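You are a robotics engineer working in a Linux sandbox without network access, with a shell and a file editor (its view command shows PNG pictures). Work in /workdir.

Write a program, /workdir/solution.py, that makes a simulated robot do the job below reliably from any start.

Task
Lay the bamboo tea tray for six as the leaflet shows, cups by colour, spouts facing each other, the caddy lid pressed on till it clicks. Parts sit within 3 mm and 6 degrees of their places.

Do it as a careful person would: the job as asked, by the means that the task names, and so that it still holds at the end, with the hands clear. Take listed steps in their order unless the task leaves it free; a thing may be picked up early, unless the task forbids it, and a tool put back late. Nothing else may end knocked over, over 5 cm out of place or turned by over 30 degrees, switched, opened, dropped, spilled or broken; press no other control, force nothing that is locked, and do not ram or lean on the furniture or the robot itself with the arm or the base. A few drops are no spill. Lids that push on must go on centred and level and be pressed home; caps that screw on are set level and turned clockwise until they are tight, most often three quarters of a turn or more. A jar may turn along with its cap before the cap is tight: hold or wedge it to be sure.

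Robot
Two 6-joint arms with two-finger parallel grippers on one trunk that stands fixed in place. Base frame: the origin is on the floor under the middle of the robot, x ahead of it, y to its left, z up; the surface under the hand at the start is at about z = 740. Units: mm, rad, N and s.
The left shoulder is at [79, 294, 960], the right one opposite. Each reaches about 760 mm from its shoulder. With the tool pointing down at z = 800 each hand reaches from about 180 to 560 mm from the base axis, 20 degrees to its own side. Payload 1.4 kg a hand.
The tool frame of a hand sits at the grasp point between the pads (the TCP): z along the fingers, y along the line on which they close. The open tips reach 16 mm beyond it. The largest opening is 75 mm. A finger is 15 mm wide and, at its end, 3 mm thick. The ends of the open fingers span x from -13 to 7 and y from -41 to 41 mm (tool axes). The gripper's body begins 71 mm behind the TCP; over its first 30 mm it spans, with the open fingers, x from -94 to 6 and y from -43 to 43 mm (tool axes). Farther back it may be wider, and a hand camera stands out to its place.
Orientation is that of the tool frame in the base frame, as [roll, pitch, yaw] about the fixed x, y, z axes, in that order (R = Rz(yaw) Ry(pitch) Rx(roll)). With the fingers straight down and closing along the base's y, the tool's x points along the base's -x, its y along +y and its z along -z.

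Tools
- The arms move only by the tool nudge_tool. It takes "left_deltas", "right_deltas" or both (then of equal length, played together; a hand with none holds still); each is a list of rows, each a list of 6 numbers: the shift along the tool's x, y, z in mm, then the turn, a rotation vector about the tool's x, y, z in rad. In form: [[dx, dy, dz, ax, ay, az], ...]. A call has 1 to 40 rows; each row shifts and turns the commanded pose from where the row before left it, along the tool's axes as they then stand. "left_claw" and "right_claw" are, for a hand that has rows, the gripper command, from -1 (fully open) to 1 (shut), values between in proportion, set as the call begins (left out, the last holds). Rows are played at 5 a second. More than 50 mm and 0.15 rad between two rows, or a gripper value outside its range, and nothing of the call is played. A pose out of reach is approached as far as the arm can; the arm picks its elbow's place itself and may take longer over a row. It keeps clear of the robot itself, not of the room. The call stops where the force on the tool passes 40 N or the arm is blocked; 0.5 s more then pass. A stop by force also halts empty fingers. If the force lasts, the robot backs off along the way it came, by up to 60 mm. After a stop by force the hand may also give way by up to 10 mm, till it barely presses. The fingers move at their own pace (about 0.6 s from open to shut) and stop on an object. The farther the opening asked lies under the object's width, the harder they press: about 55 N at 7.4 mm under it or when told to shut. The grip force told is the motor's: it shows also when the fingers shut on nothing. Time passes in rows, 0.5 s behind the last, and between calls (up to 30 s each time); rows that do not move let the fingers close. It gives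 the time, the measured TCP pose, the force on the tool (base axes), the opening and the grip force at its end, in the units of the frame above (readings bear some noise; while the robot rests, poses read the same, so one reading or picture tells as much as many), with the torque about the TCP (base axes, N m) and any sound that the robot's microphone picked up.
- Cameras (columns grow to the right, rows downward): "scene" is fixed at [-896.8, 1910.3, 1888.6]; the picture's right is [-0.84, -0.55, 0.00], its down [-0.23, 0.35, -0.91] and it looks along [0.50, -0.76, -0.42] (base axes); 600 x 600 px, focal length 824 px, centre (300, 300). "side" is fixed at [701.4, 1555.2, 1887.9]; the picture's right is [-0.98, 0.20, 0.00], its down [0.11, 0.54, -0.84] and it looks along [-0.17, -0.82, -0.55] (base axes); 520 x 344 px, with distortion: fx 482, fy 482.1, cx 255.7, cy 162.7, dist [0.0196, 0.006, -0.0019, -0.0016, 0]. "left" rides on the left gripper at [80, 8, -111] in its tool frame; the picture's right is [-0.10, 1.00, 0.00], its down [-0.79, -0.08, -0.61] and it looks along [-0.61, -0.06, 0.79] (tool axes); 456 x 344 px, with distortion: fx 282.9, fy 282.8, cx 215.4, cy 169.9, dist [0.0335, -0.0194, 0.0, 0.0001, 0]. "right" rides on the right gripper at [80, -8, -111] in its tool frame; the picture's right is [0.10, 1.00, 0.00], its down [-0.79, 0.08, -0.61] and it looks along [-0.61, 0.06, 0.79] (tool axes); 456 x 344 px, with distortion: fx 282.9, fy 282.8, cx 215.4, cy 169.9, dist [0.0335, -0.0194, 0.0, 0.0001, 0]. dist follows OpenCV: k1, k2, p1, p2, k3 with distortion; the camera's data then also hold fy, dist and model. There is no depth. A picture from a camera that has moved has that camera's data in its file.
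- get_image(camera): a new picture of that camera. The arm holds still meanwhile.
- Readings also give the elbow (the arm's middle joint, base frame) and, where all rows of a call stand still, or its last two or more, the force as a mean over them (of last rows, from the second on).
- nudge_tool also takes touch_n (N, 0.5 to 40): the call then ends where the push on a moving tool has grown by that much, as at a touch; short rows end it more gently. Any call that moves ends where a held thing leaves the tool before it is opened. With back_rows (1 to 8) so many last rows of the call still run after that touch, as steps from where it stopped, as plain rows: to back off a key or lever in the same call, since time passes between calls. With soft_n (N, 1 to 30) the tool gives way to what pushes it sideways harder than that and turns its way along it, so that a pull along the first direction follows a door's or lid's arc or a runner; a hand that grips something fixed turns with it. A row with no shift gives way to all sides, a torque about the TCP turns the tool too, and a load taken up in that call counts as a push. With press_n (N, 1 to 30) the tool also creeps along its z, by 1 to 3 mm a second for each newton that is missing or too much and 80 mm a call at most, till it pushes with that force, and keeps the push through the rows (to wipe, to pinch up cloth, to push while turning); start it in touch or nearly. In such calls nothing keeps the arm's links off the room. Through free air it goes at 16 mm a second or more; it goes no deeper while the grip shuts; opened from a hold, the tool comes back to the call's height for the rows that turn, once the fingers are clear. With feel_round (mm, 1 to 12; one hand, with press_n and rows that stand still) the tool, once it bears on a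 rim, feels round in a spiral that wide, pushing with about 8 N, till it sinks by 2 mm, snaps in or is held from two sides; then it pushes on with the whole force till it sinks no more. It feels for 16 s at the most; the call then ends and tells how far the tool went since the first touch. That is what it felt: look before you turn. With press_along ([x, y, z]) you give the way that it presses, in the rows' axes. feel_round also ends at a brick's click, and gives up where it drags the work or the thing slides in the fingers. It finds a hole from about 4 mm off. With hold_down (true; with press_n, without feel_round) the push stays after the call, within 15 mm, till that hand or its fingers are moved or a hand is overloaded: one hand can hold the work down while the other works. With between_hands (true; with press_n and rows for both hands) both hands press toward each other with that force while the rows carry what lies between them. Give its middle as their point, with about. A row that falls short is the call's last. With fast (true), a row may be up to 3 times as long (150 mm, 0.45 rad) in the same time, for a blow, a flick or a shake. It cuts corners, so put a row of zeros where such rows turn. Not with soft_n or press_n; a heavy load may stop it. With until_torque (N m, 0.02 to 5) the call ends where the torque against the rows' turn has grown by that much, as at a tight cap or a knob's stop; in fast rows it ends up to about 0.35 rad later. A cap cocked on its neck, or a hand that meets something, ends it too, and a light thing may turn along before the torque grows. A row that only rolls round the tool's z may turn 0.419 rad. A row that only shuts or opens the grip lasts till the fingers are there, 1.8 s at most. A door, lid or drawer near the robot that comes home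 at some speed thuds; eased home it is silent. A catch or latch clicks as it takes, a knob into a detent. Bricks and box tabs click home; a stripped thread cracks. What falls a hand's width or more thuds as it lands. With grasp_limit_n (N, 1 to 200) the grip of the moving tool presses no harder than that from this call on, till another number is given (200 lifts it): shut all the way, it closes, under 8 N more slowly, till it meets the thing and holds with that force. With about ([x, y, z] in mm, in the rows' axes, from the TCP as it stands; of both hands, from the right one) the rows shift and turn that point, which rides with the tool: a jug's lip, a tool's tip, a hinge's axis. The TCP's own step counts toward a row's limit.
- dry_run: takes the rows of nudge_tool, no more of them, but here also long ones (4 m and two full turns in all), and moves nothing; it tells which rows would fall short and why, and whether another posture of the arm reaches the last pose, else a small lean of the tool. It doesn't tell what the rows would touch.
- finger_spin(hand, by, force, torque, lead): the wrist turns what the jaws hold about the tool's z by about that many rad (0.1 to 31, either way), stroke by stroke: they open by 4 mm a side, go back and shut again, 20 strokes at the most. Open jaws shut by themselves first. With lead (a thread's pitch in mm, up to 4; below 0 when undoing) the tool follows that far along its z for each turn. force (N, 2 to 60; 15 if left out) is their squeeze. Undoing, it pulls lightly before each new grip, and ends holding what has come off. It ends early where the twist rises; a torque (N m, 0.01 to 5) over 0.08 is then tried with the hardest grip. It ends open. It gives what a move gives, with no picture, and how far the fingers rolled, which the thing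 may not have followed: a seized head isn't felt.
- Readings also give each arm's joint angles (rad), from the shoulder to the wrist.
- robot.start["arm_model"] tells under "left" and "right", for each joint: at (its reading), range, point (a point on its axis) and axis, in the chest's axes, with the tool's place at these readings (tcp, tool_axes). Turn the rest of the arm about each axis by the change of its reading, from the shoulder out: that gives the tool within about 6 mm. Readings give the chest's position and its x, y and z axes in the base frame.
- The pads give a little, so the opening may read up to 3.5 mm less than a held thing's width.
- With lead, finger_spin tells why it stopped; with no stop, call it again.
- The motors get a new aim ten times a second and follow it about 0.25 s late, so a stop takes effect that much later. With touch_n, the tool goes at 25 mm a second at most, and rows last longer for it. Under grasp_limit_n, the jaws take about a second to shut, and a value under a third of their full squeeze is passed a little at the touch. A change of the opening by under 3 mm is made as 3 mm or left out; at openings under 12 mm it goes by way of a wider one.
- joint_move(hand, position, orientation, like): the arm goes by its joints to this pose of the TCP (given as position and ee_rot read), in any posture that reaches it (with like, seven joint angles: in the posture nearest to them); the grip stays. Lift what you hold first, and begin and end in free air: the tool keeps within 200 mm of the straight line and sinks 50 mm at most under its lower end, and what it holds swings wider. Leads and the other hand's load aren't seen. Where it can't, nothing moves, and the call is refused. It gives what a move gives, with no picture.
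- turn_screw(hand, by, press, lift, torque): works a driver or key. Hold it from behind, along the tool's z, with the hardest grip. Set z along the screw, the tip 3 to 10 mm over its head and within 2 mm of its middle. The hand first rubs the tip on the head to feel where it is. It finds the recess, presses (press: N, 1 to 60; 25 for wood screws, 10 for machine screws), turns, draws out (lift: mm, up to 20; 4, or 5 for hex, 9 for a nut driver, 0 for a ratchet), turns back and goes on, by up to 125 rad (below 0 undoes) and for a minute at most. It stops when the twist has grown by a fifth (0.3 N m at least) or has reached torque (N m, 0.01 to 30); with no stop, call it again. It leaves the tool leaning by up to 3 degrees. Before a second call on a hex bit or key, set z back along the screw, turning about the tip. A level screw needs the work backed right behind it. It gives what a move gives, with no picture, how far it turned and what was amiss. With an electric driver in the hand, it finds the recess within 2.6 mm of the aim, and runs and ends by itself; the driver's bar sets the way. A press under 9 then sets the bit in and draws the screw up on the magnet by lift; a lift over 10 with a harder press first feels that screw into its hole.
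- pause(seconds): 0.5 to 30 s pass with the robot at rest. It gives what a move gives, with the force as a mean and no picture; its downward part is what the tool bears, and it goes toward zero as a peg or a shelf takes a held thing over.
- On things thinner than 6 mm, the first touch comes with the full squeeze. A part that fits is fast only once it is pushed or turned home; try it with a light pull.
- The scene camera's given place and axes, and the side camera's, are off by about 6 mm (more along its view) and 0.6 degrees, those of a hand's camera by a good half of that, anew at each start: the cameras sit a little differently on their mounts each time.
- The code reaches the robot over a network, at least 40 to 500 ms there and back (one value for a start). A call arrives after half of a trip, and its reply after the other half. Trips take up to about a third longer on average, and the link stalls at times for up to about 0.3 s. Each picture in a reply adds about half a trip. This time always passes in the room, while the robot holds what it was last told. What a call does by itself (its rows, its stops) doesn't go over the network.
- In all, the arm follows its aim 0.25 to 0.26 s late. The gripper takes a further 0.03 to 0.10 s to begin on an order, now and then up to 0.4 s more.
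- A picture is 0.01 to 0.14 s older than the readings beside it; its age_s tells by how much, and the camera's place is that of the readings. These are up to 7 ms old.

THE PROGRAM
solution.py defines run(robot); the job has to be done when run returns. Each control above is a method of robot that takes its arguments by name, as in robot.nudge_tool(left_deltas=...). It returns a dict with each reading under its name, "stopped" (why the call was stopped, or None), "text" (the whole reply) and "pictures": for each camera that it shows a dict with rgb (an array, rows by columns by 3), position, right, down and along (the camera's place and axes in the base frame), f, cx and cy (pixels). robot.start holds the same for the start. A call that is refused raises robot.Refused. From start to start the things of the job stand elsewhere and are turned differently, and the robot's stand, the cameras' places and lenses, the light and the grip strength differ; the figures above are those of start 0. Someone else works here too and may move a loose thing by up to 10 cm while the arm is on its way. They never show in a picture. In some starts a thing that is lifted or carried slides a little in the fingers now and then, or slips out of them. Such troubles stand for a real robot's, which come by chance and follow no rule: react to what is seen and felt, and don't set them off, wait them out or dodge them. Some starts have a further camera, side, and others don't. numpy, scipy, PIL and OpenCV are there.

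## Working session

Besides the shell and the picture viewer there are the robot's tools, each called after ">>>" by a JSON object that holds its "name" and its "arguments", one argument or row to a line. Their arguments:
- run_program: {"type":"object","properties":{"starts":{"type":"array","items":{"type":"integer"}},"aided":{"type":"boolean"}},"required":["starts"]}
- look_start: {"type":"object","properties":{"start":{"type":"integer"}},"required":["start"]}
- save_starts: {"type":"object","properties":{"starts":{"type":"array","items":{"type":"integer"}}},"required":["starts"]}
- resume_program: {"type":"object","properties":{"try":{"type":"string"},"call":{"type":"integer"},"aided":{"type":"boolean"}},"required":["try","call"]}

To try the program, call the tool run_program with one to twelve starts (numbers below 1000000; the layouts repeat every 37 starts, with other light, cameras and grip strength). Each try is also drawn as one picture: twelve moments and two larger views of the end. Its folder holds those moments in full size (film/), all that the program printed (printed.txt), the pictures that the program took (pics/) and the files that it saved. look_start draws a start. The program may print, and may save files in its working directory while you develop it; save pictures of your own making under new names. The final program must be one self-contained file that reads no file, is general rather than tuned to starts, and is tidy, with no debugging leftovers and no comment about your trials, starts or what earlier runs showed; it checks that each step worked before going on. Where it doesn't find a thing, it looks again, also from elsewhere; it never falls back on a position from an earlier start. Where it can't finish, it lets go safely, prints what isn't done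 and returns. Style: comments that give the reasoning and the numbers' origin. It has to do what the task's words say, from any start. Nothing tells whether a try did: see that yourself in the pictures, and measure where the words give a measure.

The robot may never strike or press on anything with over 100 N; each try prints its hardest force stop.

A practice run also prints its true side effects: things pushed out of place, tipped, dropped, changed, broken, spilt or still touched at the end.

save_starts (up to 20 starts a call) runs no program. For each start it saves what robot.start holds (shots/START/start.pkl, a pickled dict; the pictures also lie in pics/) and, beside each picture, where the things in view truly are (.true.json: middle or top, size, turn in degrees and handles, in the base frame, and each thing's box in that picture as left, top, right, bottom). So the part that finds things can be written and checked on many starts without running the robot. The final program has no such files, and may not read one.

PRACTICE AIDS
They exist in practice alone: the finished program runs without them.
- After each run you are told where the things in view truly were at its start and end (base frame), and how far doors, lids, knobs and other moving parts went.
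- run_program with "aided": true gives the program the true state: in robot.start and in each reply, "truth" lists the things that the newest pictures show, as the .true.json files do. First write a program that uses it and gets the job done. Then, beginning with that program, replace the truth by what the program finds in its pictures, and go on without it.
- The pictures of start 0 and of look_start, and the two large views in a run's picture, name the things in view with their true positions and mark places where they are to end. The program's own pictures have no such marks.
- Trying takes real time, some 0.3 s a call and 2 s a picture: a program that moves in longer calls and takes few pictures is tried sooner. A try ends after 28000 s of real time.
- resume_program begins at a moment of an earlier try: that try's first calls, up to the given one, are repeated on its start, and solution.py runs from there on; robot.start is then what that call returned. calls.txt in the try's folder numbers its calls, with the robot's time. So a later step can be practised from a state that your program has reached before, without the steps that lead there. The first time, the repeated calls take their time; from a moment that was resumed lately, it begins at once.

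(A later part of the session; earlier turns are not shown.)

```bash
cd /workdir && cat src/10_geometry.py src/20_arm.py
```

```text
import contextlib
import functools
import itertools
import math
from collections import namedtuple

import cv2
import numpy as np

# ---------------------------------------------------------------------------
# Geometry. Poses are 4x4 matrices in the base frame; units are mm and rad.
# ---------------------------------------------------------------------------

TABLE = 740.0
UP = np.array([0.0, 0.0, 1.0])


def rot(vector):
    return cv2.Rodrigues(np.asarray(vector, float))[0]


def turn_of(matrix):
    """Rotation vector of a rotation matrix (exact for small turns too)."""
    sine = 0.5 * np.array([matrix[2, 1] - matrix[1, 2], matrix[0, 2] - matrix[2, 0],
                           matrix[1, 0] - matrix[0, 1]])
    size = np.linalg.norm(sine)
    angle = math.atan2(size, 0.5 * (np.trace(matrix) - 1))
    if angle > 3.0:
        return cv2.Rodrigues(np.ascontiguousarray(matrix))[0].ravel()
    return sine * (angle / size if size > 1e-12 else 1.0)


def rpy(roll, pitch, yaw):
    return rot([0, 0, yaw]) @ rot([0, pitch, 0]) @ rot([roll, 0, 0])


def pose(place=(0, 0, 0), axes=None):
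    result = np.eye(4)
    result[:3, 3] = place
    if axes is not None:
        result[:3, :3] = axes
    return result


def upright(place, yaw=0.0):
    return pose(place, rot([0, 0, yaw]))


def inverse(a):
    return pose(-a[:3, 3] @ a[:3, :3], a[:3, :3].T)


def apply(a, points):
    return np.asarray(points, float) @ a[:3, :3].T + a[:3, 3]


def shifted(a, shift):
    return pose(a[:3, 3] + shift, a[:3, :3])


def blend(a, b, share):
    turn = turn_of(a[:3, :3].T @ b[:3, :3])
    return pose(a[:3, 3] + share * (b[:3, 3] - a[:3, 3]), a[:3, :3] @ rot(share * turn))


def yaw_of(a):
    return math.atan2(a[1, 0], a[0, 0])


def lean_of(a):
    return math.acos(min(1.0, a[2, 2]))


def wrap(angle):
    return (angle + math.pi) % (2 * math.pi) - math.pi


def flat_distance(a, b):
    return math.hypot(a[0, 3] - b[0, 3], a[1, 3] - b[1, 3])


def tool_pose(place, heading, tilt):
    """Fingers down, the camera looking along `heading`, tips tilted forward by `tilt`."""
    return pose(place, rpy(0, -tilt, heading) @ np.diag([-1.0, 1.0, -1.0]))


def heading_of(tool):
    return math.atan2(-tool[0, 1], tool[1, 1])


def circle(count):
    angles = np.arange(count) * 2 * math.pi / count
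    return np.stack([np.cos(angles), np.sin(angles), 0 * angles], 1)


class Unknown:
    """A vector that is estimated from pictures, with its prior mean and spread."""

    def __init__(self, spread):
        self.spread = np.array(spread, float)
        self.value = np.zeros(len(spread))
        self.mean = np.zeros(len(spread))


class Trouble(Exception):
    """A step did not go as planned; the caller looks again and retries."""


# ---------------------------------------------------------------------------
# The arms. Joint vectors are (azimuth, shoulder, elbow, pitch, side, roll).
# ---------------------------------------------------------------------------

# Link lengths, from robot.start["arm_model"].
SHOULDER_OUT, UPPER_ARM, FOREARM, WRIST_LINK, FOREARM_KINK = 20.0, 264.0, 252.2, 74.0, 0.24
WRIST_IN_TOOL = np.array([-44.0, 0.0, -166.3])
# The joints' ranges, less a margin for their zero errors and for friction.
JOINT_LOW = np.array([-2.0, -1.0, 0.58, -1.40, -1.30, -1.90])
JOINT_HIGH = np.array([2.0, 1.9, 2.90, 1.44, 1.30, 1.90])
# How far a joint's command leads before friction lets it move, measured with
# slow steps to and fro. The shoulder's share grows with the load on it.
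FRICTION = np.array([0.0030, 0.0155, 0.0080, 0.0065, 0.0065, 0.0065])
# The azimuth also has this much play to either side of its reading (seen in pictures).
BACKLASH = 0.0028
# N mm for a radian between command and joint, from the force read while pressing on something firm.
STIFFNESS = np.array([80, 80, 80, 10, 10, 10]) * 1000.0
SCATTER = 1.0  # mm; joints that stick and slip end equal moves about this far apart
# What the readings leave out, as means and spreads over calibrations of both arms:
# six zero errors, the sag of shoulder, elbow and wrist, the base's shift and lean.
ERROR_MEAN = np.array([0, 0.008, -0.003, 0.016, 0.004, 0, 0.004, 0.035, 0.011, -0.008, -2.2, 0, -2.6, 0, -0.0145])
ERROR_SPREAD = [0.003, 0.007, 0.003, 0.035, 0.025, 0.045, 0.004, 0.018, 0.003, 0.003, 1, 1.5, 1.5, 0.003, 0.006]
OPENING = 75.0
ORIGIN = np.zeros(3)


class Arm:
    """One arm: its kinematics, their calibration, and moves that allow for friction."""

    def __init__(self, robot, name):
        self.robot, self.name = robot, name
        self.sign = 1 if name == "left" else -1
        self.base = np.array([60.0, 300.0 * self.sign, 960.0])
        # The camera's place in the tool frame, as the robot reports it.
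        self.told_mount = pose([80.4, 7.9 * self.sign, -110.75 - 0.85 * self.sign],
                               rpy(-0.6587, 0, math.pi / 2 + 0.0976 * self.sign))
        self.mount_error = Unknown([3.0, 2.5, 3.5, 0.004, 0.004, 0.004])
        self.joint_error = Unknown(ERROR_SPREAD)
        self.local_error = np.zeros(9)  # what the latest picture added to these: six joint errors and a shift
        self.swing = 0.0  # the way in which the azimuth last turned
        self.park = tool_pose([270, 370 * self.sign, 960], 0, 0.1)  # out of the other arm's way, clear of the wall
        self.holds = None
        self.table_colour = None  # as this hand's camera renders it
        self.heard = ""
        self.take_reading(robot.start, None)
        self.start_afresh()

    def forward(self, q):
        azimuth, shoulder, elbow, pitch, side, roll = q
        upper = math.pi / 2 - shoulder
        fore = upper - elbow + FOREARM_KINK
        tilt = math.pi - shoulder - elbow - pitch
        out = (SHOULDER_OUT + UPPER_ARM * math.cos(upper) + FOREARM * math.cos(fore)
               + WRIST_LINK * math.sin(tilt))
        up = UPPER_ARM * math.sin(upper) + FOREARM * math.sin(fore) - WRIST_LINK * math.cos(tilt)
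        axes = (rot([0, 0, azimuth]) @ rot([0, -tilt, 0]) @ rot([side, 0, 0])
                @ rot([0, 0, -roll])) * [-1, 1, -1]
        wrist = self.base + [out * math.cos(azimuth), out * math.sin(azimuth), up]
        return pose(wrist - axes @ WRIST_IN_TOOL, axes)

    def joints(self, tool):
        """Inverse kinematics; beyond the reach the elbow comes out straight."""
        x, y, z = tool[:3, 3] + tool[:3, :3] @ WRIST_IN_TOOL - self.base
        azimuth = math.atan2(y, x)
        cos, sin = math.cos(azimuth), math.sin(azimuth)
        (bx, by, bz), (fx, fy, fz) = tool[:3, 0], tool[:3, 2]
        side = math.asin(max(-1.0, min(1.0, fy * cos - fx * sin)))
        tilt = math.atan2(fx * cos + fy * sin, -fz)
        out = math.hypot(x, y) - WRIST_LINK * math.sin(tilt) - SHOULDER_OUT
        up = z + WRIST_LINK * math.cos(tilt)
        bend = math.acos(max(-1.0, min(1.0, (out * out + up * up - UPPER_ARM ** 2 - FOREARM ** 2)
                                       / (2 * UPPER_ARM * FOREARM))))
        shoulder = math.pi / 2 - math.atan2(up, out) - math.atan2(
            FOREARM * math.sin(bend), UPPER_ARM + FOREARM * math.cos(bend))
        elbow = bend + FOREARM_KINK
        ahead = -(bx * cos + by * sin) * math.cos(tilt) - bz * math.sin(tilt)
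        roll = math.atan2((by * cos - bx * sin) / max(math.cos(side), 1e-6), ahead)
        return np.array([azimuth, shoulder, elbow, math.pi - tilt - shoulder - elbow, side, roll])

    def reaches(self, tool, margin=0.0):
        q = self.joints(inverse(self.footing()) @ tool)
        return bool(np.all(q > JOINT_LOW + margin) and np.all(q < JOINT_HIGH - margin))

    def error_at(self, q):
        """True joint angles minus read ones: zero errors, and sag in step with the weight's lever."""
        error = ERROR_MEAN + self.joint_error.value
        fore = math.sin(q[1] + q[2] - FOREARM_KINK)
        hand = math.sin(q[1] + q[2] + q[3])
        loads = [math.sin(q[1]) + 0.6 * fore + 0.2 * hand - 1.0, fore + 0.3 * hand - 1.0,
                 hand - 0.3, math.sin(q[4])]
        return error[:6] + np.concatenate([[-0.3 * error[4]], error[6:10] * loads, [0]])

    def footing(self):
        """The error of the arm's base. The wrist's zero errors hardly move the tips of
        a hand in its usual posture: each comes with a shift that makes up for it."""
        error = ERROR_MEAN + self.joint_error.value
        lean = rot([error[13], error[14], 0])
        shift = error[10:13] + [229 * error[3], -43 * error[4] - 25 * error[5], 0]
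        return pose(self.base + shift - lean @ self.base, lean)

    def mount(self):
        error = self.mount_error.value
        return pose(self.told_mount[:3, 3] + error[:3], rot(error[3:]) @ self.told_mount[:3, :3])

    def tool_at(self, q, local_error=None):
        error = self.local_error if local_error is None else local_error
        return shifted(self.footing() @ self.forward(q + self.error_at(q) + error[:6]), error[6:])

    def tool(self):
        """Where the tool truly is, as far as is known."""
        return self.tool_at(self.q)

    def reading_for(self, tool):
        true = self.joints(inverse(self.footing()) @ shifted(tool, -self.local_error[6:])) - self.local_error[:6]
        return true - self.error_at(true - self.error_at(true))

    def take_reading(self, reply, came_from):
        """Note a reply; within its play the azimuth stays toward where it `came_from`."""
        self.q = self.joints(pose(reply[self.name + "_position"], rpy(*reply[self.name + "_ee_rot"])))
        if came_from is not None:
            self.q[0] += np.clip(came_from - self.q[0], -BACKLASH, BACKLASH)
        self.width = reply[self.name + "_width"]
        self.force = np.array(reply[self.name + "_wrist_force"])

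    def start_afresh(self):
        """The robot's commanded pose can't be read; at the start and after a stop it lies near the arm."""
        self.goal = self.q  # the readings that the command is to bring about
        self.command = self.forward(self.q)
        self.unsure = 100.0  # variance of the command's place, in square mm

    def lead(self, goal):
        """How far each joint's command has to lead on the way to the next goal.

        A joint at rest slowly creeps to its command, so only moving ones lead."""
        change = goal - self.goal
        if abs(change[0]) > 0.001:
            self.swing = np.sign(change[0])
        lead = FRICTION * np.clip(change / 0.003, -1, 1)
        lead[0] += BACKLASH * self.swing
        lead[1] *= 0.6 + 0.7 * math.sin(max(goal[1], 0.0))
        return lead

    def play(self, commands, **options):
        """Send commanded joint vectors as rows; False if the robot stopped early."""
        rows, azimuth = [], self.q[0]
        for command in commands:
            # Drawn along on a longer leash than the true one, this ends on the side the joint came from.
            azimuth = np.clip(azimuth, command[0] - 0.012, command[0] + 0.012)
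            start, goal = self.command, self.forward(command)
            step = inverse(start) @ goal
            parts = 1 + int(max(np.linalg.norm(step[:3, 3]) / 49, np.linalg.norm(turn_of(step[:3, :3])) / 0.147))
            for between in [blend(start, goal, (i + 1) / parts) for i in range(parts - 1)] + [goal]:
                step, self.command = inverse(self.command) @ between, between
                rows.append([*step[:3, 3].tolist(), *turn_of(step[:3, :3]).tolist()])
        return all(self.send(rows[first:first + 40], azimuth, **options) for first in range(0, len(rows), 40))

    def send(self, rows, came_from, claw=None, **options):
        if claw is not None:
            options[self.name + "_claw"] = claw
        try:
            reply = self.robot.nudge_tool(**{self.name + "_deltas": rows}, **options)
        except self.robot.Refused:
            self.start_afresh()
            return False
        self.take_reading(reply, came_from)
        self.heard = reply["text"]
        completed = not reply["stopped"] and "out of reach" not in reply["text"]
        if not completed:
            self.start_afresh()
        return completed

    def follow(self, goals, touching=False, **options):
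        """Move through these joint readings, one row each; False if the robot stopped early.

        What the arm misses its goal by is put down to the command, as far as scatter doesn't explain it.
        When `touching`, it may be kept from sinking and be bent a little, which says nothing about the command."""
        start, commands = self.forward(self.goal), []
        for goal in goals:
            commands.append(goal + self.lead(goal))
            self.goal = goal
        if not self.play(commands, **options):
            return False
        reached, meant, point = self.forward(self.q), self.forward(self.goal), self.foot()
        self.unsure += 0.15 + (0.015 * np.linalg.norm((meant - start)[:3, 3])) ** 2
        share = self.unsure / (self.unsure + SCATTER ** 2)
        self.unsure *= 1 - share
        miss, turn = apply(reached, point) - apply(meant, point), turn_of(reached[:3, :3] @ meant[:3, :3].T)
        if touching:
            miss[2] = min(miss[2], 0.0)
        elif np.linalg.norm(turn) > 0.015:  # less is within the wrist's friction
            self.command = self.command @ pose(point) @ pose(axes=rot(share * turn @ meant[:3, :3])) @ pose(-point)
        self.command = shifted(self.command, share * miss)
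        return True

    def foot(self):
        """The middle of the held part's underside in the tool frame, or else the TCP."""
        return self.holds.pose(np.eye(4))[:3, 3] if self.holds else ORIGIN

    def aim(self):
        """Where the tool is meant to be."""
        return self.tool_at(self.goal)

    def line(self, start, goal, pace):
        """Joint readings for a straight move, at most `pace` mm a row and easing off at the end."""
        turn = np.linalg.norm(turn_of(start[:3, :3].T @ goal[:3, :3]))
        length = max(np.linalg.norm(goal[:3, 3] - start[:3, 3]), 320 * turn)
        return [self.reading_for(blend(start, goal, share)) for share in paced(length, pace)]

    def glide(self, goal, pace=40.0, **options):
        return self.follow(self.line(self.aim(), goal, pace), **options)

    def bringing(self, point, place):
        """The pose that brings a point of the tool frame to a place, with side and roll left as they are.

        Joints that rest add no scatter of their own, so this is the way to make fine moves."""
        ways = np.array([[1, 0, 0, 0, 0, 0], [0, 1, 0, -1, 0, 0], [0, 0, 1, -1, 0, 0]])
        q = self.goal
        for _ in range(3):
            here, *moved = [apply(self.tool_at(q + 1e-4 * way), point) for way in (0, *ways)]
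            step = np.linalg.solve((moved - here).T / 1e-4, place - here)
            q = np.clip(q + step @ ways, JOINT_LOW - 0.1, JOINT_HIGH + 0.05)
        return self.tool_at(q)

    def push(self, point, force):
        """Press straight down with a point of the tool frame that already touches.

        Each joint's command leads by its share of the load over its stiffness. A command
        that only went down would push sideways too, as the wrist is far the softest."""
        heights = np.array([apply(self.forward(self.goal + 1e-4 * way), point)[2] for way in (0, *np.eye(6))])
        command = self.goal - force * (heights[1:] - heights[0]) / 1e-4 / STIFFNESS
        return self.play([command, command])

    def grip(self, width, **options):
        """Set the fingers' opening with the arm's command at rest."""
        self.send([[0.0] * 6], self.q[0], claw_for(width), **options)
        self.unsure += 4.0  # a part's weight lowers the hand by some mm


def paced(length, pace):
    """Shares of a way at the end of each row; a short last row lets the soft joints come to rest without overshoot."""
    rows = 1 + int(length / pace)
    shares = [(row + 1) / rows for row in range(rows)]
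    if length / rows > 8:
        shares.insert(-1, 1 - 0.2 / rows)
    return shares


def claw_for(width):
    return float(np.clip(1 - 2 * width / OPENING, -1, 1))
```

```bash
cd /workdir && cat src/30_shapes.py src/35_parts.py
```

```text
# ---------------------------------------------------------------------------
# Shapes. Each tells which of its edges an eye can see (points and directions,
# in its own frame) and which points it hides from that eye.
# ---------------------------------------------------------------------------

def strokes(corners, spacing):
    """Points and directions along a polyline."""
    points, directions = [], []
    for a, b in zip(corners, corners[1:]):
        length = np.linalg.norm(b - a)
        count = max(1, round(length / spacing))
        points.append(a + (np.arange(count)[:, None] + 0.5) / count * (b - a))
        directions.append(np.tile((b - a) / length, (count, 1)))
    return np.vstack(points), np.vstack(directions)


class Turned:
    """A body of revolution, with tubes for a spout or a handle.

    The profile lists (radius, height) from the middle of the bottom, up the
    outside and down the inside. `marks` are its corners that show as lines
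    even against the body itself. A tube lists (x, height, radius)."""

    signed = False

    def __init__(self, profile, marks=(), tubes=()):
        self.profile, self.marks = np.array(profile, float), list(marks)
        self.tubes = [np.array(tube, float) for tube in tubes]
        step = np.diff(self.profile, axis=0)
        self.normals = step[:, ::-1] * [1, -1] / np.linalg.norm(step, axis=1)[:, None]
        self.radius, self.height = self.profile.max(0)
        self.extent = max([self.radius] + [(abs(t[:, 0]) + t[:, 2]).max() for t in self.tubes])
        self.middle = UP * self.height / 2
        self.ball = math.hypot(self.extent, self.height / 2)
        beads = [strokes(tube, 4.0)[0] for tube in self.tubes]
        self.beads = np.vstack(beads) if beads else np.zeros((0, 3))
        # For keeping clear: upright cylinders (x, radius, height of the top or of the underside).
        r, z = self.profile.T
        wider = r[:, None] < r
        self.tops = np.array([(0, r[i], z[i]) for i in range(len(r)) if not (wider[i] & (z >= z[i] - 1)).any()]
                             + [(x, radius, height + radius) for x, height, radius in self.beads[::2]])
        self.undersides = np.array([(0, r[i], z[i]) for i in range(len(r)) if not (wider[i] & (z <= z[i])).any()]
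                                   + [(x, radius, height - radius) for x, height, radius in self.beads[::2]])

    def crossings(self, points, eye):
        """Where the lines from points (0) to the eye (1) cross the body; nan where they don't."""
        way = eye - points
        r0, z0 = self.profile[:-1].T
        dr, dz = np.diff(self.profile, axis=0).T
        dz = np.where(np.abs(dz) < 0.02, 0.02, dz)  # a flat face is taken as a very blunt cone
        there = r0 + (points[:, 2:] - z0) * dr / dz
        growth = way[:, 2:] * dr / dz
        a = (way[:, :2] ** 2).sum(1)[:, None] - growth ** 2
        b = (way[:, :2] * points[:, :2]).sum(1)[:, None] - there * growth
        c = (points[:, :2] ** 2).sum(1)[:, None] - there ** 2
        with np.errstate(invalid="ignore", divide="ignore"):
            root = np.sqrt(b * b - a * c)
            roots = np.stack([(root - b) / a, (-root - b) / a])
            share = (points[:, 2:] + roots * way[:, 2:] - z0) / dz
            return np.hstack(np.where((share >= 0) & (share <= 1), roots, np.nan))

    def hides(self, points, eye):
        hidden = (np.abs(self.crossings(points, eye) - 0.5) < 0.5).any(1)
        if self.tubes:
            way = eye - points
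            way /= np.linalg.norm(way, axis=1)[:, None]
            to_bead = self.beads[:, [0, 0, 1]] * [1, 0, 1] - points[:, None]
            along = np.maximum((to_bead * way[:, None]).sum(2), 0)
            hidden |= ((to_bead ** 2).sum(2) - along ** 2 < (0.9 * self.beads[:, 2]) ** 2).any(1)
        return hidden

    def edges(self, eye, spacing):
        (r, z), (nr, nz) = self.profile.T, self.normals.T
        out, bearing = max(math.hypot(eye[0], eye[1]), 1e-6), math.atan2(eye[1], eye[0])
        lift = nz * (eye[2] - z[:-1]) - nr * r[:-1]  # a face is seen where nr * out * cos + lift > 0
        points, directions, outward, marked = [], [], [], []
        for i in range(1, len(r) - 1):
            ring = circle(max(10, int(2 * math.pi * r[i] / spacing)))
            seen = np.outer(ring[:, :2] @ eye[:2], nr[i - 1:i + 1]) + lift[i - 1:i + 1] > 0
            ring = ring[seen.any(1) if i in self.marks else seen[:, 0] != seen[:, 1]]
            normal = self.normals[i - 1] + self.normals[i]
            normal /= np.linalg.norm(normal)
            points.append(ring * r[i] + UP * z[i])
            directions.append(ring[:, [1, 0, 2]] * [-1, 1, 0])
            outward.append(ring * normal[0] + UP * normal[1])
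            marked += [i in self.marks] * len(ring)
        for i in np.flatnonzero(np.abs(lift) < np.abs(nr) * out):
            half = math.acos(-lift[i] / (nr[i] * out))
            for angle in (bearing - half, bearing + half):
                spoke = np.array([math.cos(angle), math.sin(angle), 0])
                line, along = strokes(self.profile[i:i + 2] @ [spoke, UP], spacing)
                points.append(line)
                directions.append(along)
                outward.append(np.tile(spoke * nr[i] + UP * nz[i], (len(line), 1)))
                marked += [False] * len(line)
        for tube in self.tubes:
            line, along = strokes(tube, spacing)
            middle, along = line[:, [0, 0, 1]] * [1, 0, 1], along[:, [0, 0, 1]] * [1, 0, 1]
            across = np.cross(along, eye - middle)
            across /= np.linalg.norm(across, axis=1)[:, None]
            for side in (across, -across):
                points.append(middle + side * line[:, 2:])
                directions.append(along)
                outward.append(side)
                marked += [False] * len(line)
        points, directions = np.vstack(points), np.vstack(directions)
        clear = points + 0.15 * np.vstack(outward)
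        keep = ~self.hides(clear, eye) & (np.array(marked) | np.isnan(self.crossings(clear, eye)).all(1))
        return points[keep], directions[keep]


class Tray:
    """The tray; x runs to the leaflet's right and y to its far side.

    Its edges are signed: the brighter side lies to the left of their direction."""

    signed = True
    HALF = np.array([150.0, 138.0])
    RIM_WIDTH, RIM, DECK, FLOOR, SKIRT = 6.1, 24.9, 22.0, 16.2, 17.7
    # (x, y, radius) of the recesses: pot, pitcher, caddy, then the stands' middle and near row.
    RECESSES = np.array([(-84, 82, 22.45), (30, 82, 19.45), (115, 102, 22.45),
                         (-92, -15, 18.45), (0, -15, 18.45), (92, -15, 18.45),
                         (-92, -97, 18.45), (0, -97, 18.45), (92, -97, 18.45)])
    HOLDER = (118.0, 44.0)
    middle, ball = UP * 12, 205.0

    def hides(self, points, eye):
        share = (self.RIM - points[:, 2:]) / (eye[2] - points[:, 2:])
        through = (points + share * (eye - points))[:, :2]
        return (points[:, 2] < self.FLOOR - 4) & (np.abs(through) < self.HALF).all(1)

    def edges(self, eye, spacing):
        pieces = []
        for normal in circle(4).round():
            along = np.cross(normal, UP)
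            half, length = np.abs(normal[:2]) @ self.HALF, np.abs(along[:2]) @ self.HALF - 12
            # Of the dark rim's two walls the one turned to the eye shows its lower end.
            outer = normal * half + UP * (self.SKIRT if eye @ normal > half else self.RIM)
            inner = normal * (half - self.RIM_WIDTH) + UP * (
                self.DECK if eye @ normal < half - self.RIM_WIDTH else self.RIM)
            pieces.append(strokes([outer - length * along, outer + length * along], 2 * spacing))
            pieces.append(strokes([inner + length * along, inner - length * along], 2 * spacing))
        for x, y, radius in self.RECESSES:
            ring = circle(max(12, int(2 * math.pi * radius / spacing)))
            view = eye - [x, y, self.DECK]
            facing = ring @ view / np.linalg.norm(view)
            # The far wall is a dark crescent; the floor is brighter than the deck.
            for part, height, way in ((ring[facing < -0.3], self.DECK, 1), (ring[facing < -0.3], self.FLOOR, -1),
                                      (ring[facing > 0.05], self.DECK, -1)):
                pieces.append((part * radius + [x, y, height], way * np.cross(part, UP)))
        return np.vstack([p for p, _ in pieces]), np.vstack([d for _, d in pieces])


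class Fingers:
    """The black fingers as the hand's camera sees them, measured in its pictures.

    Rows are (x, y, z) in the tool frame, y counted from a finger's inner face."""

    signed = True
    BACK = np.array([(5.91, 2.87, 14), (5.81, 4.16, 7), (6.02, 5.3, 0), (5.07, 6.88, -6),
                     (7.78, 8.66, -20), (6.05, 17.08, -35), (6.71, 20.06, -44), (6, 24, -59)])
    FRONT = np.array([(-10.44, 0, 10), (-17.73, 0, 2), (-23.41, 0, -7), (-35.64, 1.19, -18),
                      (-45.68, 1.73, -30), (-60.46, 3.51, -42), (-94, 0, -58)])
    TIP = np.array([(5, 0, 16.6), (5, 2.4, 16.6)])

    def __init__(self, width):
        self.width = width

    def placed(self, points, side):
        return (points + [0, self.width / 2, 0]) * [1, side, 1]

    def edges(self, eye, spacing):
        pieces = []
        for side in (1, -1):
            pieces.append(strokes(self.placed(self.BACK[:-1], side)[::side], 4.0))
            pieces.append(strokes(self.placed(self.TIP, side)[::side], 1.0))
            if self.width > 30:
                pieces.append(strokes(self.placed(self.FRONT[:-1], side)[::-side], 4.0))
        return np.vstack([p for p, _ in pieces]), np.vstack([d for _, d in pieces])

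    def balls(self):
        """Spheres (x, y, z, radius) that cover both fingers."""
        balls = []
        for z in (15, 10, 3, -6, -17, -30, -44, -58):
            thickness = np.interp(-z, -self.BACK[:, 2], self.BACK[:, 1])
            front, radius = np.interp(-z, [-16, *-self.FRONT[:, 2]], [-5, *self.FRONT[:, 0]]), thickness / 2
            count = 2 + int((6 - front) / max(8, thickness))
            for share in np.linspace(0, 1, count):
                size = max(1.5, radius * (1 - 0.6 * share))  # the fingers thin out toward their front edge
                balls += [(6 - size + share * (front - 6 + 2 * size), side * (self.width / 2 + size), z, size)
                          for side in (1, -1)]
        return np.array(balls)

    def slabs(self):
        """Convex slices that together fill both fingers."""
        levels = [np.vstack([self.TIP, (-4, 0, 15)])]
        for x, y, z in self.BACK[1:]:
            front = np.interp(-z, -self.FRONT[:, 2], self.FRONT[:, 0])
            levels.append(np.array([(x, y, z), (x, 0, z), (front, 0, z)]))
        return [self.placed(np.vstack(pair), side) for pair in zip(levels, levels[1:]) for side in (1, -1)]


# ---------------------------------------------------------------------------
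# The tea set. Its sizes were fitted to its edges in close pictures from all sides.
# ---------------------------------------------------------------------------

TEAPOT = Turned([(0, 0), (20.2, 0), (20.4, 5), (24.6, 9.2), (28.8, 17.1), (29.4, 28), (29.8, 40.9), (28.6, 52.8),
                 (25, 61.9), (20.7, 61.3), (21, 54), (25, 35), (20, 10), (0, 8)], marks=[9],
                tubes=[[(-28.1, 49.7, 3.5), (-44.6, 52.4, 3.5), (-51.1, 49.5, 3.5), (-54, 42.9, 3.4),
                        (-53.8, 32.1, 3.3), (-49.7, 26, 3.4), (-44.1, 24, 3.4), (-29.1, 21.5, 3.4)],
                       [(30, 28.8, 6), (42.9, 38.1, 5), (49.8, 55.3, 3.5)]])
INFUSER = Turned([(0, 0), (18.7, 0), (19.5, 42), (24.4, 42.6), (24.5, 44.3), (18.5, 44.3), (18, 1), (0, 1)],
                 marks=[4, 5])
TEAPOT_LID = Turned([(0, 0), (15.8, 0), (15.9, 7.4), (24.9, 7.4), (24.9, 9.8), (17.1, 14), (4.5, 17.1), (4.5, 20.1),
                     (7.4, 22.1), (7.3, 28.1), (5, 30.7), (0, 31.1)])
PITCHER = Turned([(0, 0), (17.5, 0), (17.5, 6.1), (24.7, 9.8), (26.8, 16.3), (26.8, 38), (27.1, 58), (24, 58),
                  (24, 18), (0, 10)], marks=[7],
                 tubes=[[(-25, 48.8, 2.7), (-38.8, 49.9, 2.8), (-45.4, 46.6, 2.8), (-46.1, 35.9, 3.1),
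                         (-44.6, 27.2, 3.1), (-38.2, 23.1, 2.7), (-26, 22.2, 2.7)],
                        [(25.9, 40.1, 3.9), (38.8, 55.4, 3.2)]])
STRAINER = Turned([(0, 0), (15.9, 0), (20.8, 4), (22.7, 9), (28.1, 9), (28.4, 18.3), (27.4, 18.3), (27.4, 10.1),
                   (21.5, 10.1), (19.5, 4.1), (15, 1.1), (0, 1)], marks=[5])
CADDY = Turned([(0, 0), (21, 0), (21.8, 33.5), (21.7, 45.7), (21.7, 54), (19.2, 54), (19.1, 63.8), (18.4, 63.8),
                (18.4, 2), (0, 2)], marks=[2, 3, 7])
CADDY_LID = Turned([(0, 0), (22.7, 0), (23, 13.1), (20.9, 14.5), (0, 14.5)])
BRUSH = Turned([(0, 0), (7.7, 0), (7.7, 42.7), (8.1, 43), (8.1, 49.4), (7.6, 49.7), (10.6, 70.8), (7.7, 80.6),
                (3.4, 84.4), (0, 85.9)], marks=[3, 4])
BRUSH_STAND = Turned([(0, 0), (23.8, 0), (23.8, 4.3), (13.7, 4.3), (13.8, 21.2), (9.7, 21.2), (9.7, 5), (0, 5)])
HOLDER = Turned([(0, 0), (12.45, 0), (12.45, 15.3), (8.55, 15.3), (8.55, 0.5), (0, 0.5)], marks=[3])
STAND = Turned([(0, 0), (16.7, 0), (16.7, 7), (27.8, 7.7), (28, 15.8), (14.9, 15.3), (14, 12), (0, 12)], marks=[5])
CUP = Turned([(0, 0), (11.6, 0), (12.4, 7.4), (17.8, 11.2), (22.5, 14), (23.5, 32.1), (25, 35.6), (23.4, 36.9),
              (22.3, 36), (21, 16), (14, 11), (0, 10)])

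# Colours against the table's, as logarithms: red over green, blue over green, brightness.
# Means and spreads over pictures in different light.
COLOURS = {
    "table": ((0.0, 0.0, -0.05), (0.025, 0.04, 0.3)),
    "bamboo": ((0.08, -0.15, -0.1), (0.035, 0.07, 0.3)),
    "walnut": ((0.08, 0.06, -0.75), (0.05, 0.065, 0.25)),
    "clay": ((0.26, 0.04, -0.6), (0.07, 0.06, 0.45)),
    "grey": ((-0.14, 0.18, -0.2), (0.03, 0.05, 0.45)),
    "green": ((-0.43, -0.02, -0.5), (0.12, 0.08, 0.35)),
    "blue": ((-0.32, 0.55, -0.66), (0.14, 0.15, 0.35)),
    "red": ((0.72, 0.0, -0.9), (0.17, 0.1, 0.4)),
    "gold": ((0.08, -0.53, -0.35), (0.07, 0.13, 0.35)),
}

# discs: level cuts (height, radius) through the part that show its colour from any side.
# tips, width: how high above its foot the fingertips go, and how wide it is in the grip.
Kind = namedtuple("Kind", "shape colour count discs tips width")
KINDS = {
    "teapot": Kind(TEAPOT, "clay", 1, [(12, 26), (58, 25)], 28, 59.5),
    "infuser": Kind(INFUSER, "grey", 1, [(44, 24)], 38, 49),
    "teapot lid": Kind(TEAPOT_LID, "clay", 1, [(11, 25)], 19.5, 14.5),
    "pitcher": Kind(PITCHER, "grey", 1, [(12, 25), (57, 25)], 38, 54),
    "strainer": Kind(STRAINER, "grey", 1, [(15, 28)], 9.5, 56.5),
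    "caddy": Kind(CADDY, "red", 1, [(2, 21), (63, 19)], 36, 43.5),
    "caddy lid": Kind(CADDY_LID, "gold", 1, [(8, 22)], 3.5, 45.5),
    "brush": Kind(BRUSH, None, 1, [], 34, 18),
    "brush stand": Kind(BRUSH_STAND, "walnut", 1, [(4, 23)], 8, 27.5),
    "stand": Kind(STAND, "walnut", 6, [(13, 28)], 7.3, 56),
    "green cup": Kind(CUP, "green", 2, [(14, 21), (35, 24)], 24, 50),
    "white cup": Kind(CUP, "grey", 2, [(14, 21), (35, 24)], 24, 50),
    "blue cup": Kind(CUP, "blue", 2, [(14, 21), (35, 24)], 24, 50),
}
```

```bash
cd /workdir && cat src/40_seeing.py src/50_calibrating.py
```

```text
# ---------------------------------------------------------------------------
# Seeing: poses and the arms' errors are fitted to the edges in the pictures.
# ---------------------------------------------------------------------------

def small(error):
    return pose(error[:3], rot(error[3:]))


class Thing:
    """Something with a shape and a pose.

    `rest` is counted from the tool while a `hand` holds it, from the `tray` while it rides on that."""

    def __init__(self, name, shape, rest=None, spread=(1,) * 6, hand=None, tray=None):
        self.name, self.shape, self.hand, self.tray = name, shape, hand, tray
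        self.false_alarms = 0
        self.put(rest, spread)

    def put(self, rest, spread):
        self.rest, self.error = rest, Unknown(spread)

    def pose(self, tool=None):
        own = self.rest @ small(self.error.value)
        if self.hand:
            return (self.hand.tool() if tool is None else tool) @ own
        return self.tray.pose() @ own if self.tray else own

    def move(self, there, spread, hand=None, tray=None):
        """Note that it is at this pose of the base frame, and with what it moves from now on."""
        self.hand, self.tray = hand, tray
        self.put(inverse(hand.tool() if hand else tray.pose() if tray else np.eye(4)) @ there, spread)


class Picture:
    """A hand camera's picture, with the joint readings at which it was taken."""

    BODY_ROW = 255  # from this row on the gripper's body is in the way
    # What the calibration leaves unexplained: errors of the joints, and a shift.
    SLACK = np.array([0.0025, 0.0015, 0.0015, 0.002, 0.003, 0.003, 0.1, 0.1, 0.1])

    def __init__(self, arm, data):
        self.arm, self.rgb = arm, data["rgb"]
        self.smooth = cv2.GaussianBlur(self.rgb.astype(np.float32), (0, 0), 0.7)
        self.focal, self.centre = np.array([data["f"], data["fy"]]), np.array([data["cx"], data["cy"]])
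        self.distortion = data["dist"][:2]
        self.q = arm.q
        self.slack = Unknown(self.SLACK)
        self.fingers = Thing("fingers", Fingers(arm.width), np.eye(4), hand=arm)
        self.mask_fingers()

    def tool(self):
        return self.arm.tool_at(self.q, self.slack.value)

    def camera(self):
        return self.tool() @ self.arm.mount()

    def project(self, points):
        """Pixels of points given in the camera's frame."""
        flat = points[..., :2] / np.maximum(points[..., 2:], 1.0)
        square = np.minimum((flat * flat).sum(-1, keepdims=True), 1.5)
        return flat * (1 + square * (self.distortion[0] + square * self.distortion[1])) * self.focal + self.centre

    def mask_fingers(self):
        """Mark the pixels that show the room rather than the hand or the picture's border."""
        self.free = np.zeros(self.rgb.shape[:2], np.uint8)
        self.free[3:self.BODY_ROW, 3:-3] = 1
        for slab in self.fingers.shape.slabs():
            pixels = self.project(apply(inverse(self.arm.mount()), slab))
            cv2.fillConvexPoly(self.free, cv2.convexHull(pixels.round().astype(np.int32)), 0)
        self.free = cv2.erode(self.free, np.ones((5, 5), np.uint8))

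    def shows(self, pixels):
        rows, columns = self.free.shape
        at = np.clip(np.rint(pixels), 0, [columns - 1, rows - 1]).astype(int)
        return self.free[at[..., 1], at[..., 0]] > 0

    def colours(self, pixels, image=None):
        pixels = pixels.astype(np.float32)
        return cv2.remap(self.smooth if image is None else image, pixels[..., 0], pixels[..., 1],
                         cv2.INTER_CUBIC, borderMode=cv2.BORDER_REPLICATE)

    def from_above(self, xs, ys, height):
        """The pixels of a level grid at this height, where it is in view, and how far away."""
        view = inverse(self.camera()).astype(np.float32)
        seen = (xs[:, None, None] * view[:3, 0] + ys[None, :, None] * view[:3, 1]
                + np.float32(height) * view[:3, 2] + view[:3, 3])
        pixels = self.project(seen)
        return pixels, self.shows(pixels) & (seen[..., 2] > 30), np.linalg.norm(seen, axis=2)

    def tints(self):
        """For each colour in COLOURS, how likely each pixel is of it."""
        light = np.log(cv2.pyrDown(self.rgb).astype(np.float32) + 12) - self.arm.table_colour
        shade = np.stack([light[..., 0] - light[..., 1], light[..., 2] - light[..., 1], light.mean(2)], -1)
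        odds = {name: (1 + (((shade - np.float32(mean)) / np.float32(spread)) ** 2).sum(2) / 6) ** -4.5
                / math.prod(spread) for name, (mean, spread) in COLOURS.items()}
        total = sum(odds.values()) + 1.0  # one more share stands for any other colour
        return {name: share / total for name, share in odds.items()}

    def tint(self, colour, pixels):
        return self.colours(pixels.reshape(-1, pixels.shape[-2], 2) / 2, self.tints[colour]).reshape(pixels.shape[:-1])

    def unhidden(self, points, others, tool):
        """Which of these points (camera frame) have none of the other things in front of them."""
        view = inverse(tool @ self.arm.mount())
        clear = np.ones(len(points), bool)
        lengths = np.linalg.norm(points, axis=1)
        for other in others:
            there = view @ other.pose(tool)
            middle = apply(there, other.shape.middle)
            along = np.minimum(points @ middle / lengths, lengths)
            near = clear & (middle @ middle - along * (2 * points @ middle / lengths - along) < other.shape.ball ** 2)
            if near.any():
                back = inverse(there)
                clear[near] = ~other.shape.hides(apply(back, points[near]), back[:3, 3])
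        return clear

    def outline(self, thing, scene=()):
        """The thing's visible edge points in its own frame, their pixels and the edges' normals there."""
        tool = self.tool()
        there = inverse(tool @ self.arm.mount()) @ thing.pose(tool)
        eye = inverse(there)[:3, 3]
        if thing is not self.fingers:
            x, y, z = apply(there, thing.shape.middle)
            if z < -thing.shape.ball or max(abs(x) - 0.87 * z, -y - 0.61 * z, y - 0.33 * z) > 1.4 * thing.shape.ball:
                return np.zeros((0, 3)), np.zeros((0, 2)), np.zeros((0, 2))
        points, directions = thing.shape.edges(eye, max(2.0, np.linalg.norm(eye) / 80))
        seen = apply(there, points)
        pixels = self.project(seen)
        along = self.project(seen + 0.5 * directions @ there[:3, :3].T) - pixels
        normals = along[:, ::-1] * [1, -1] / (np.linalg.norm(along, axis=1)[:, None] + 1e-9)
        keep = seen[:, 2] > 30
        if thing is not self.fingers:
            keep &= self.shows(pixels)
            keep[keep] = self.unhidden(seen[keep], [other for other in scene if other is not thing], tool)
        return points[keep], pixels[keep], normals[keep]

    def edges_near(self, pixels, normals, reach, signed):
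        """Offset along each normal to the best edge within `reach` pixels, and its contrast."""
        pitch = 0.5 if reach < 8 else 1.0
        steps = np.arange(-reach - 2, reach + 2.01, pitch)
        spots = pixels[:, None] + steps[:, None] * normals[:, None]
        beside = 1.2 * normals[:, None, ::-1] * [1, -1]
        colours = (self.colours(spots - beside) + self.colours(spots) + self.colours(spots + beside)) / 3
        slope = (colours[:, 2:] - colours[:, :-2]) / (2 * pitch)
        light = slope.mean(2)
        # Changes of hue count more than those of brightness, which shadows cause too.
        strength = light if signed else np.sqrt(light ** 2 + 3 * ((slope - light[..., None]) ** 2).mean(2))
        level = colours[:, 1:-1].mean(2) + 25
        steps, rows = steps[1:-1], np.arange(len(pixels))
        inner = strength[:, 1:-1]
        peaks = (inner >= strength[:, 2:]) & (inner > strength[:, :-2]) & (inner > 0)
        merit = np.sqrt(np.abs(inner) / level[:, 1:-1]) * np.exp(-0.7 * (steps[1:-1] / reach) ** 2) * peaks
        best = merit.argmax(1) + 1
        before, top, after = strength[rows, best - 1], strength[rows, best], strength[rows, best + 1]
        offsets = steps[best] + pitch * np.clip(0.5 * (before - after) / (before - 2 * top + after - 1e-9), -1, 1)
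        return offsets, np.where(peaks.any(1), top / level[rows, best], 0.0)

    def match(self, thing, scene, reach):
        """Edge points of a thing with their offsets from the picture's edges and their weights."""
        points, pixels, normals = self.outline(thing, scene)
        if not len(points):
            return points, normals, np.zeros(0), np.zeros(0)
        offsets, contrast = self.edges_near(pixels, normals, reach, thing.shape.signed)
        weights = contrast ** 2 / (contrast ** 2 + 0.03 ** 2)  # the table's grain stays under 0.03
        if thing is not self.fingers:
            weights *= self.shows(pixels + offsets[:, None] * normals)
        return points, normals, offsets, weights

    def bears_out(self, thing, scene):
        """The pixels of the thing's outline, and for each a share from 0 to 1 of an edge right on it."""
        points, _, offsets, weights = self.match(thing, scene, 2.5)
        pixels = self.project(apply(inverse(self.camera()) @ thing.pose(self.tool()), points))
        return pixels, weights * np.exp(-0.5 * (offsets / 0.9) ** 2)

    def camera_motions(self, unknowns):
        """How the camera moves, in its own frame, for each component of these unknowns."""
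        back, motions = inverse(self.camera()), {}
        for unknown in (self.arm.mount_error, self.arm.joint_error, self.slack):
            if unknown in unknowns:
                columns = []
                for i, value in enumerate(unknown.value):
                    unknown.value[i] = value + 1e-5
                    step = back @ self.camera()
                    unknown.value[i] = value
                    columns.append(np.concatenate([step[:3, 3], turn_of(step[:3, :3])]) / 1e-5)
                motions[unknown] = np.array(columns).T
        return motions


def fit(pictures, things, unknowns, reaches, scene=(), fingers=False):
    """Adjust the unknowns until the things' edges lie on those in the pictures.

    One robust Gauss-Newton step is made for each search reach (pixels).
    Returns each unknown's standard deviations."""
    ends = np.cumsum([len(unknown.value) for unknown in unknowns])
    slots = {unknown: slice(end - len(unknown.value), end) for unknown, end in zip(unknowns, ends)}
    for reach in reaches:
        scale = max(0.5, reach / 4)
        stiffness = np.concatenate([unknown.spread for unknown in unknowns]) ** -2.0
        normal = np.diag(stiffness)
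        pull = stiffness * np.concatenate([unknown.mean - unknown.value for unknown in unknowns])
        for picture in pictures:
            tool, motions = picture.tool(), None
            view = inverse(tool @ picture.arm.mount())
            for thing in list(things) + [picture.fingers] * fingers:
                points, normals, offsets, weights = picture.match(thing, scene, reach)
                if len(points) < 4:
                    continue
                motions = picture.camera_motions(slots) if motions is None else motions
                seen = apply(view @ thing.pose(tool), points)
                slope = normals * picture.focal / seen[:, 2:]
                slope = np.column_stack([slope, -(slope * seen[:, :2]).sum(1) / seen[:, 2]])
                by_camera = -np.hstack([slope, np.cross(seen, slope)])
                blocks = {unknown: by_camera @ motion for unknown, motion in motions.items()
                          if thing.hand is None or unknown is picture.arm.mount_error}
                for moved in (thing, thing.tray):
                    if moved and moved.error in slots:
                        there = view @ moved.pose(tool)
                        along = slope @ there[:3, :3]
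                        turned = np.cross(apply(inverse(there), seen), along)
                        blocks[moved.error] = np.hstack([along @ rot(moved.error.value[3:]).T, turned])
                weights = weights / (1 + (offsets / scale) ** 2) ** 2 / (1.5 * scale) ** 2
                for one, a in blocks.items():
                    pull[slots[one]] += a.T @ (weights * offsets)
                    for other, b in blocks.items():
                        normal[slots[one], slots[other]] += (a.T * weights) @ b
        step = np.linalg.solve(normal, pull)
        for unknown in unknowns:
            unknown.value += step[slots[unknown]]
    deviations = np.sqrt(np.diag(np.linalg.inv(normal)))
    return {unknown: deviations[slots[unknown]] for unknown in unknowns}


def support(pictures, thing, scene=()):
    """How many of the thing's edge points have an edge on them, and how many are in view."""
    borne = [picture.bears_out(thing, scene)[1] for picture in pictures]
    return sum(shares.sum() for shares in borne), sum(len(shares) for shares in borne)


# ---------------------------------------------------------------------------
# Calibrating: the fingers tell how a camera sits, the tray what the joints read wrong.
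# ---------------------------------------------------------------------------

COARSE = (16, 12, 9, 6, 4, 3)  # search reaches in pixels, step by step
FINE = (4, 3, 2, 2)
TRAY_SPREAD = (60, 60, 0.1, 0.0005, 0.0005, 0.2)


def merit(found, total):
    """Evidence for a fit: edges that are there count for it, missing ones against it."""
    return found - 0.35 * total


def calibrate_mount(arm, pictures):
    """Fit the camera's place to the fingers' outline, from several first guesses."""
    error, trials = arm.mount_error, []
    for guess in np.vstack([np.zeros(6), 5 * np.eye(6)[:3], -5 * np.eye(6)[:3]]):
        error.value = guess
        fit(pictures[::3], [], [error], COARSE, fingers=True)
        trials.append((sum(support([picture], picture.fingers)[0] for picture in pictures[::3]), error.value))
    error.value = max(trials, key=lambda trial: trial[0])[1]
    fit(pictures, [], [error], FINE, fingers=True)
    for picture in pictures:
        picture.mask_fingers()


def tray_guesses(picture, count=2):
    """Rough poses of the tray: rectangles of thin dark lines in the picture as seen from above."""
    pitch, size = 5.0, 93
    xs, ys = np.arange(-50, 950, pitch, np.float32), np.arange(-560, 560, pitch, np.float32)
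    light = np.log(picture.smooth.mean(2) + 15)
    light[picture.free == 0] = 0
    lines = np.minimum(cv2.morphologyEx(light, cv2.MORPH_BLACKHAT, np.ones((15, 15))), 0.5)
    pixels, visible, distance = picture.from_above(xs, ys, TABLE + Tray.RIM)
    lines = picture.colours(pixels, cv2.GaussianBlur(lines, (0, 0), 1.5))
    lines = cv2.GaussianBlur(lines * (visible & (distance < 650)), (0, 0), 1.2)
    corners = np.array([(1, 1, 0), (1, -1, 0), (-1, -1, 0), (-1, 1, 0)]) * [*Tray.HALF - 3, 0] / pitch
    peaks = []
    for yaw in np.arange(0, math.pi, math.pi / 48):
        for scale in (0.9, 1.0, 1.1):  # an uncalibrated arm misjudges its height by a tenth
            template = np.zeros((size, size), np.float32)
            for grown, value in ((0.86, -0.5), (1.14, -0.5), (1.0, 1.0)):
                outline = (corners * scale * grown @ rot([0, 0, yaw]).T)[:, 1::-1] + size // 2
                cv2.polylines(template, [outline.round().astype(np.int32)], True, value)
            _, score, _, (column, row) = cv2.minMaxLoc(cv2.matchTemplate(lines, template, cv2.TM_CCORR))
            peaks.append((score, upright([xs[row + size // 2], ys[column + size // 2], TABLE], yaw)))
    guesses = []
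    for _, guess in sorted(peaks, key=lambda peak: -peak[0]):
        if len(guesses) < count and all(flat_distance(guess, other) > 25
                                        or abs(wrap(4 * (yaw_of(guess) - yaw_of(other)))) > 0.5 for other in guesses):
            guesses.append(guess)
    # Only the recesses tell which side is which.
    return [guess @ upright([0, 0, 0], quarter * math.pi / 2) for guess in guesses for quarter in range(4)]


def calibrate_joints(arm, pictures):
    """Find the tray with this arm alone and fit its joints' errors; returns the tray as it sees it."""
    tray, error, trials = Thing("tray", Tray()), arm.joint_error, []
    for picture in pictures:
        error.value = np.zeros(len(ERROR_MEAN))
        for guess in tray_guesses(picture):
            error.value = np.zeros(len(ERROR_MEAN))
            tray.put(guess, TRAY_SPREAD)
            fit([picture], [tray], [tray.error, error], (24, 20) + COARSE)
            trials.append((merit(*support([picture], tray)), picture, tray.pose(), error.value))
    outcomes = []
    for _, first, guess, error.value in sorted(trials, key=lambda trial: -trial[0])[:3]:
        tray.put(guess, TRAY_SPREAD)
        used = [first]
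        for picture in sorted(pictures, key=lambda picture: np.abs(picture.q - first.q).sum())[1:]:
            if join(picture, tray):
                used.append(picture)
                fit(used, [tray], [tray.error, error] + [one.slack for one in used], FINE)
        outcomes.append((merit(*support(used, tray)), tray.pose(), error.value.copy(),
                         [picture.slack.value for picture in pictures], len(used)))
        for picture in pictures:
            picture.slack.value = np.zeros(9)
    score, found, error.value, slacks, count = max(outcomes, key=lambda outcome: outcome[0])
    for picture, slack in zip(pictures, slacks):
        picture.slack.value = slack
    return found if count >= 2 and score > 60 else None


def join(picture, tray):
    """Pull one more picture onto the tray, from several first guesses; True if it fits."""
    if len(picture.outline(tray)[0]) < 60:
        return False
    slack, narrow, trials = picture.slack, picture.slack.spread, []
    slack.spread = 5 * narrow
    for guess in np.vstack([np.zeros(9), 0.04 * np.eye(9)[[0, 2, 3, 5]], -0.04 * np.eye(9)[[0, 2, 3, 5]]]):
        slack.value = guess
        fit([picture], [tray], [slack], (24,) + COARSE)
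        found, total = support([picture], tray)
        trials.append((merit(found, total), slack.value))
        if found > 0.55 * total > 30:
            break
    score, best = max(trials, key=lambda trial: trial[0])
    slack.spread, slack.value = narrow, best if score > 5 else np.zeros(9)
    return score > 5


def calibrate_colour(arm, pictures, tray):
    """Take the table's colour round the tray as this camera's reference."""
    xs, ys = np.arange(260, 620, 6, np.float32), np.arange(-400, 400, 6, np.float32) + np.float32(tray.pose()[1, 3])
    grid = np.stack(np.meshgrid(xs, ys, [TABLE], indexing="ij"), -1)[:, :, 0]
    beside = (np.abs(apply(inverse(tray.pose()), grid)[..., :2]) > Tray.HALF + 20).any(2)
    samples = []
    for picture in pictures:
        pixels, visible, distance = picture.from_above(xs, ys, TABLE)
        samples.append(picture.colours(pixels)[visible & beside & (distance < 550)])
    arm.table_colour = np.log(np.median(np.vstack(samples), axis=0) + 12)
```

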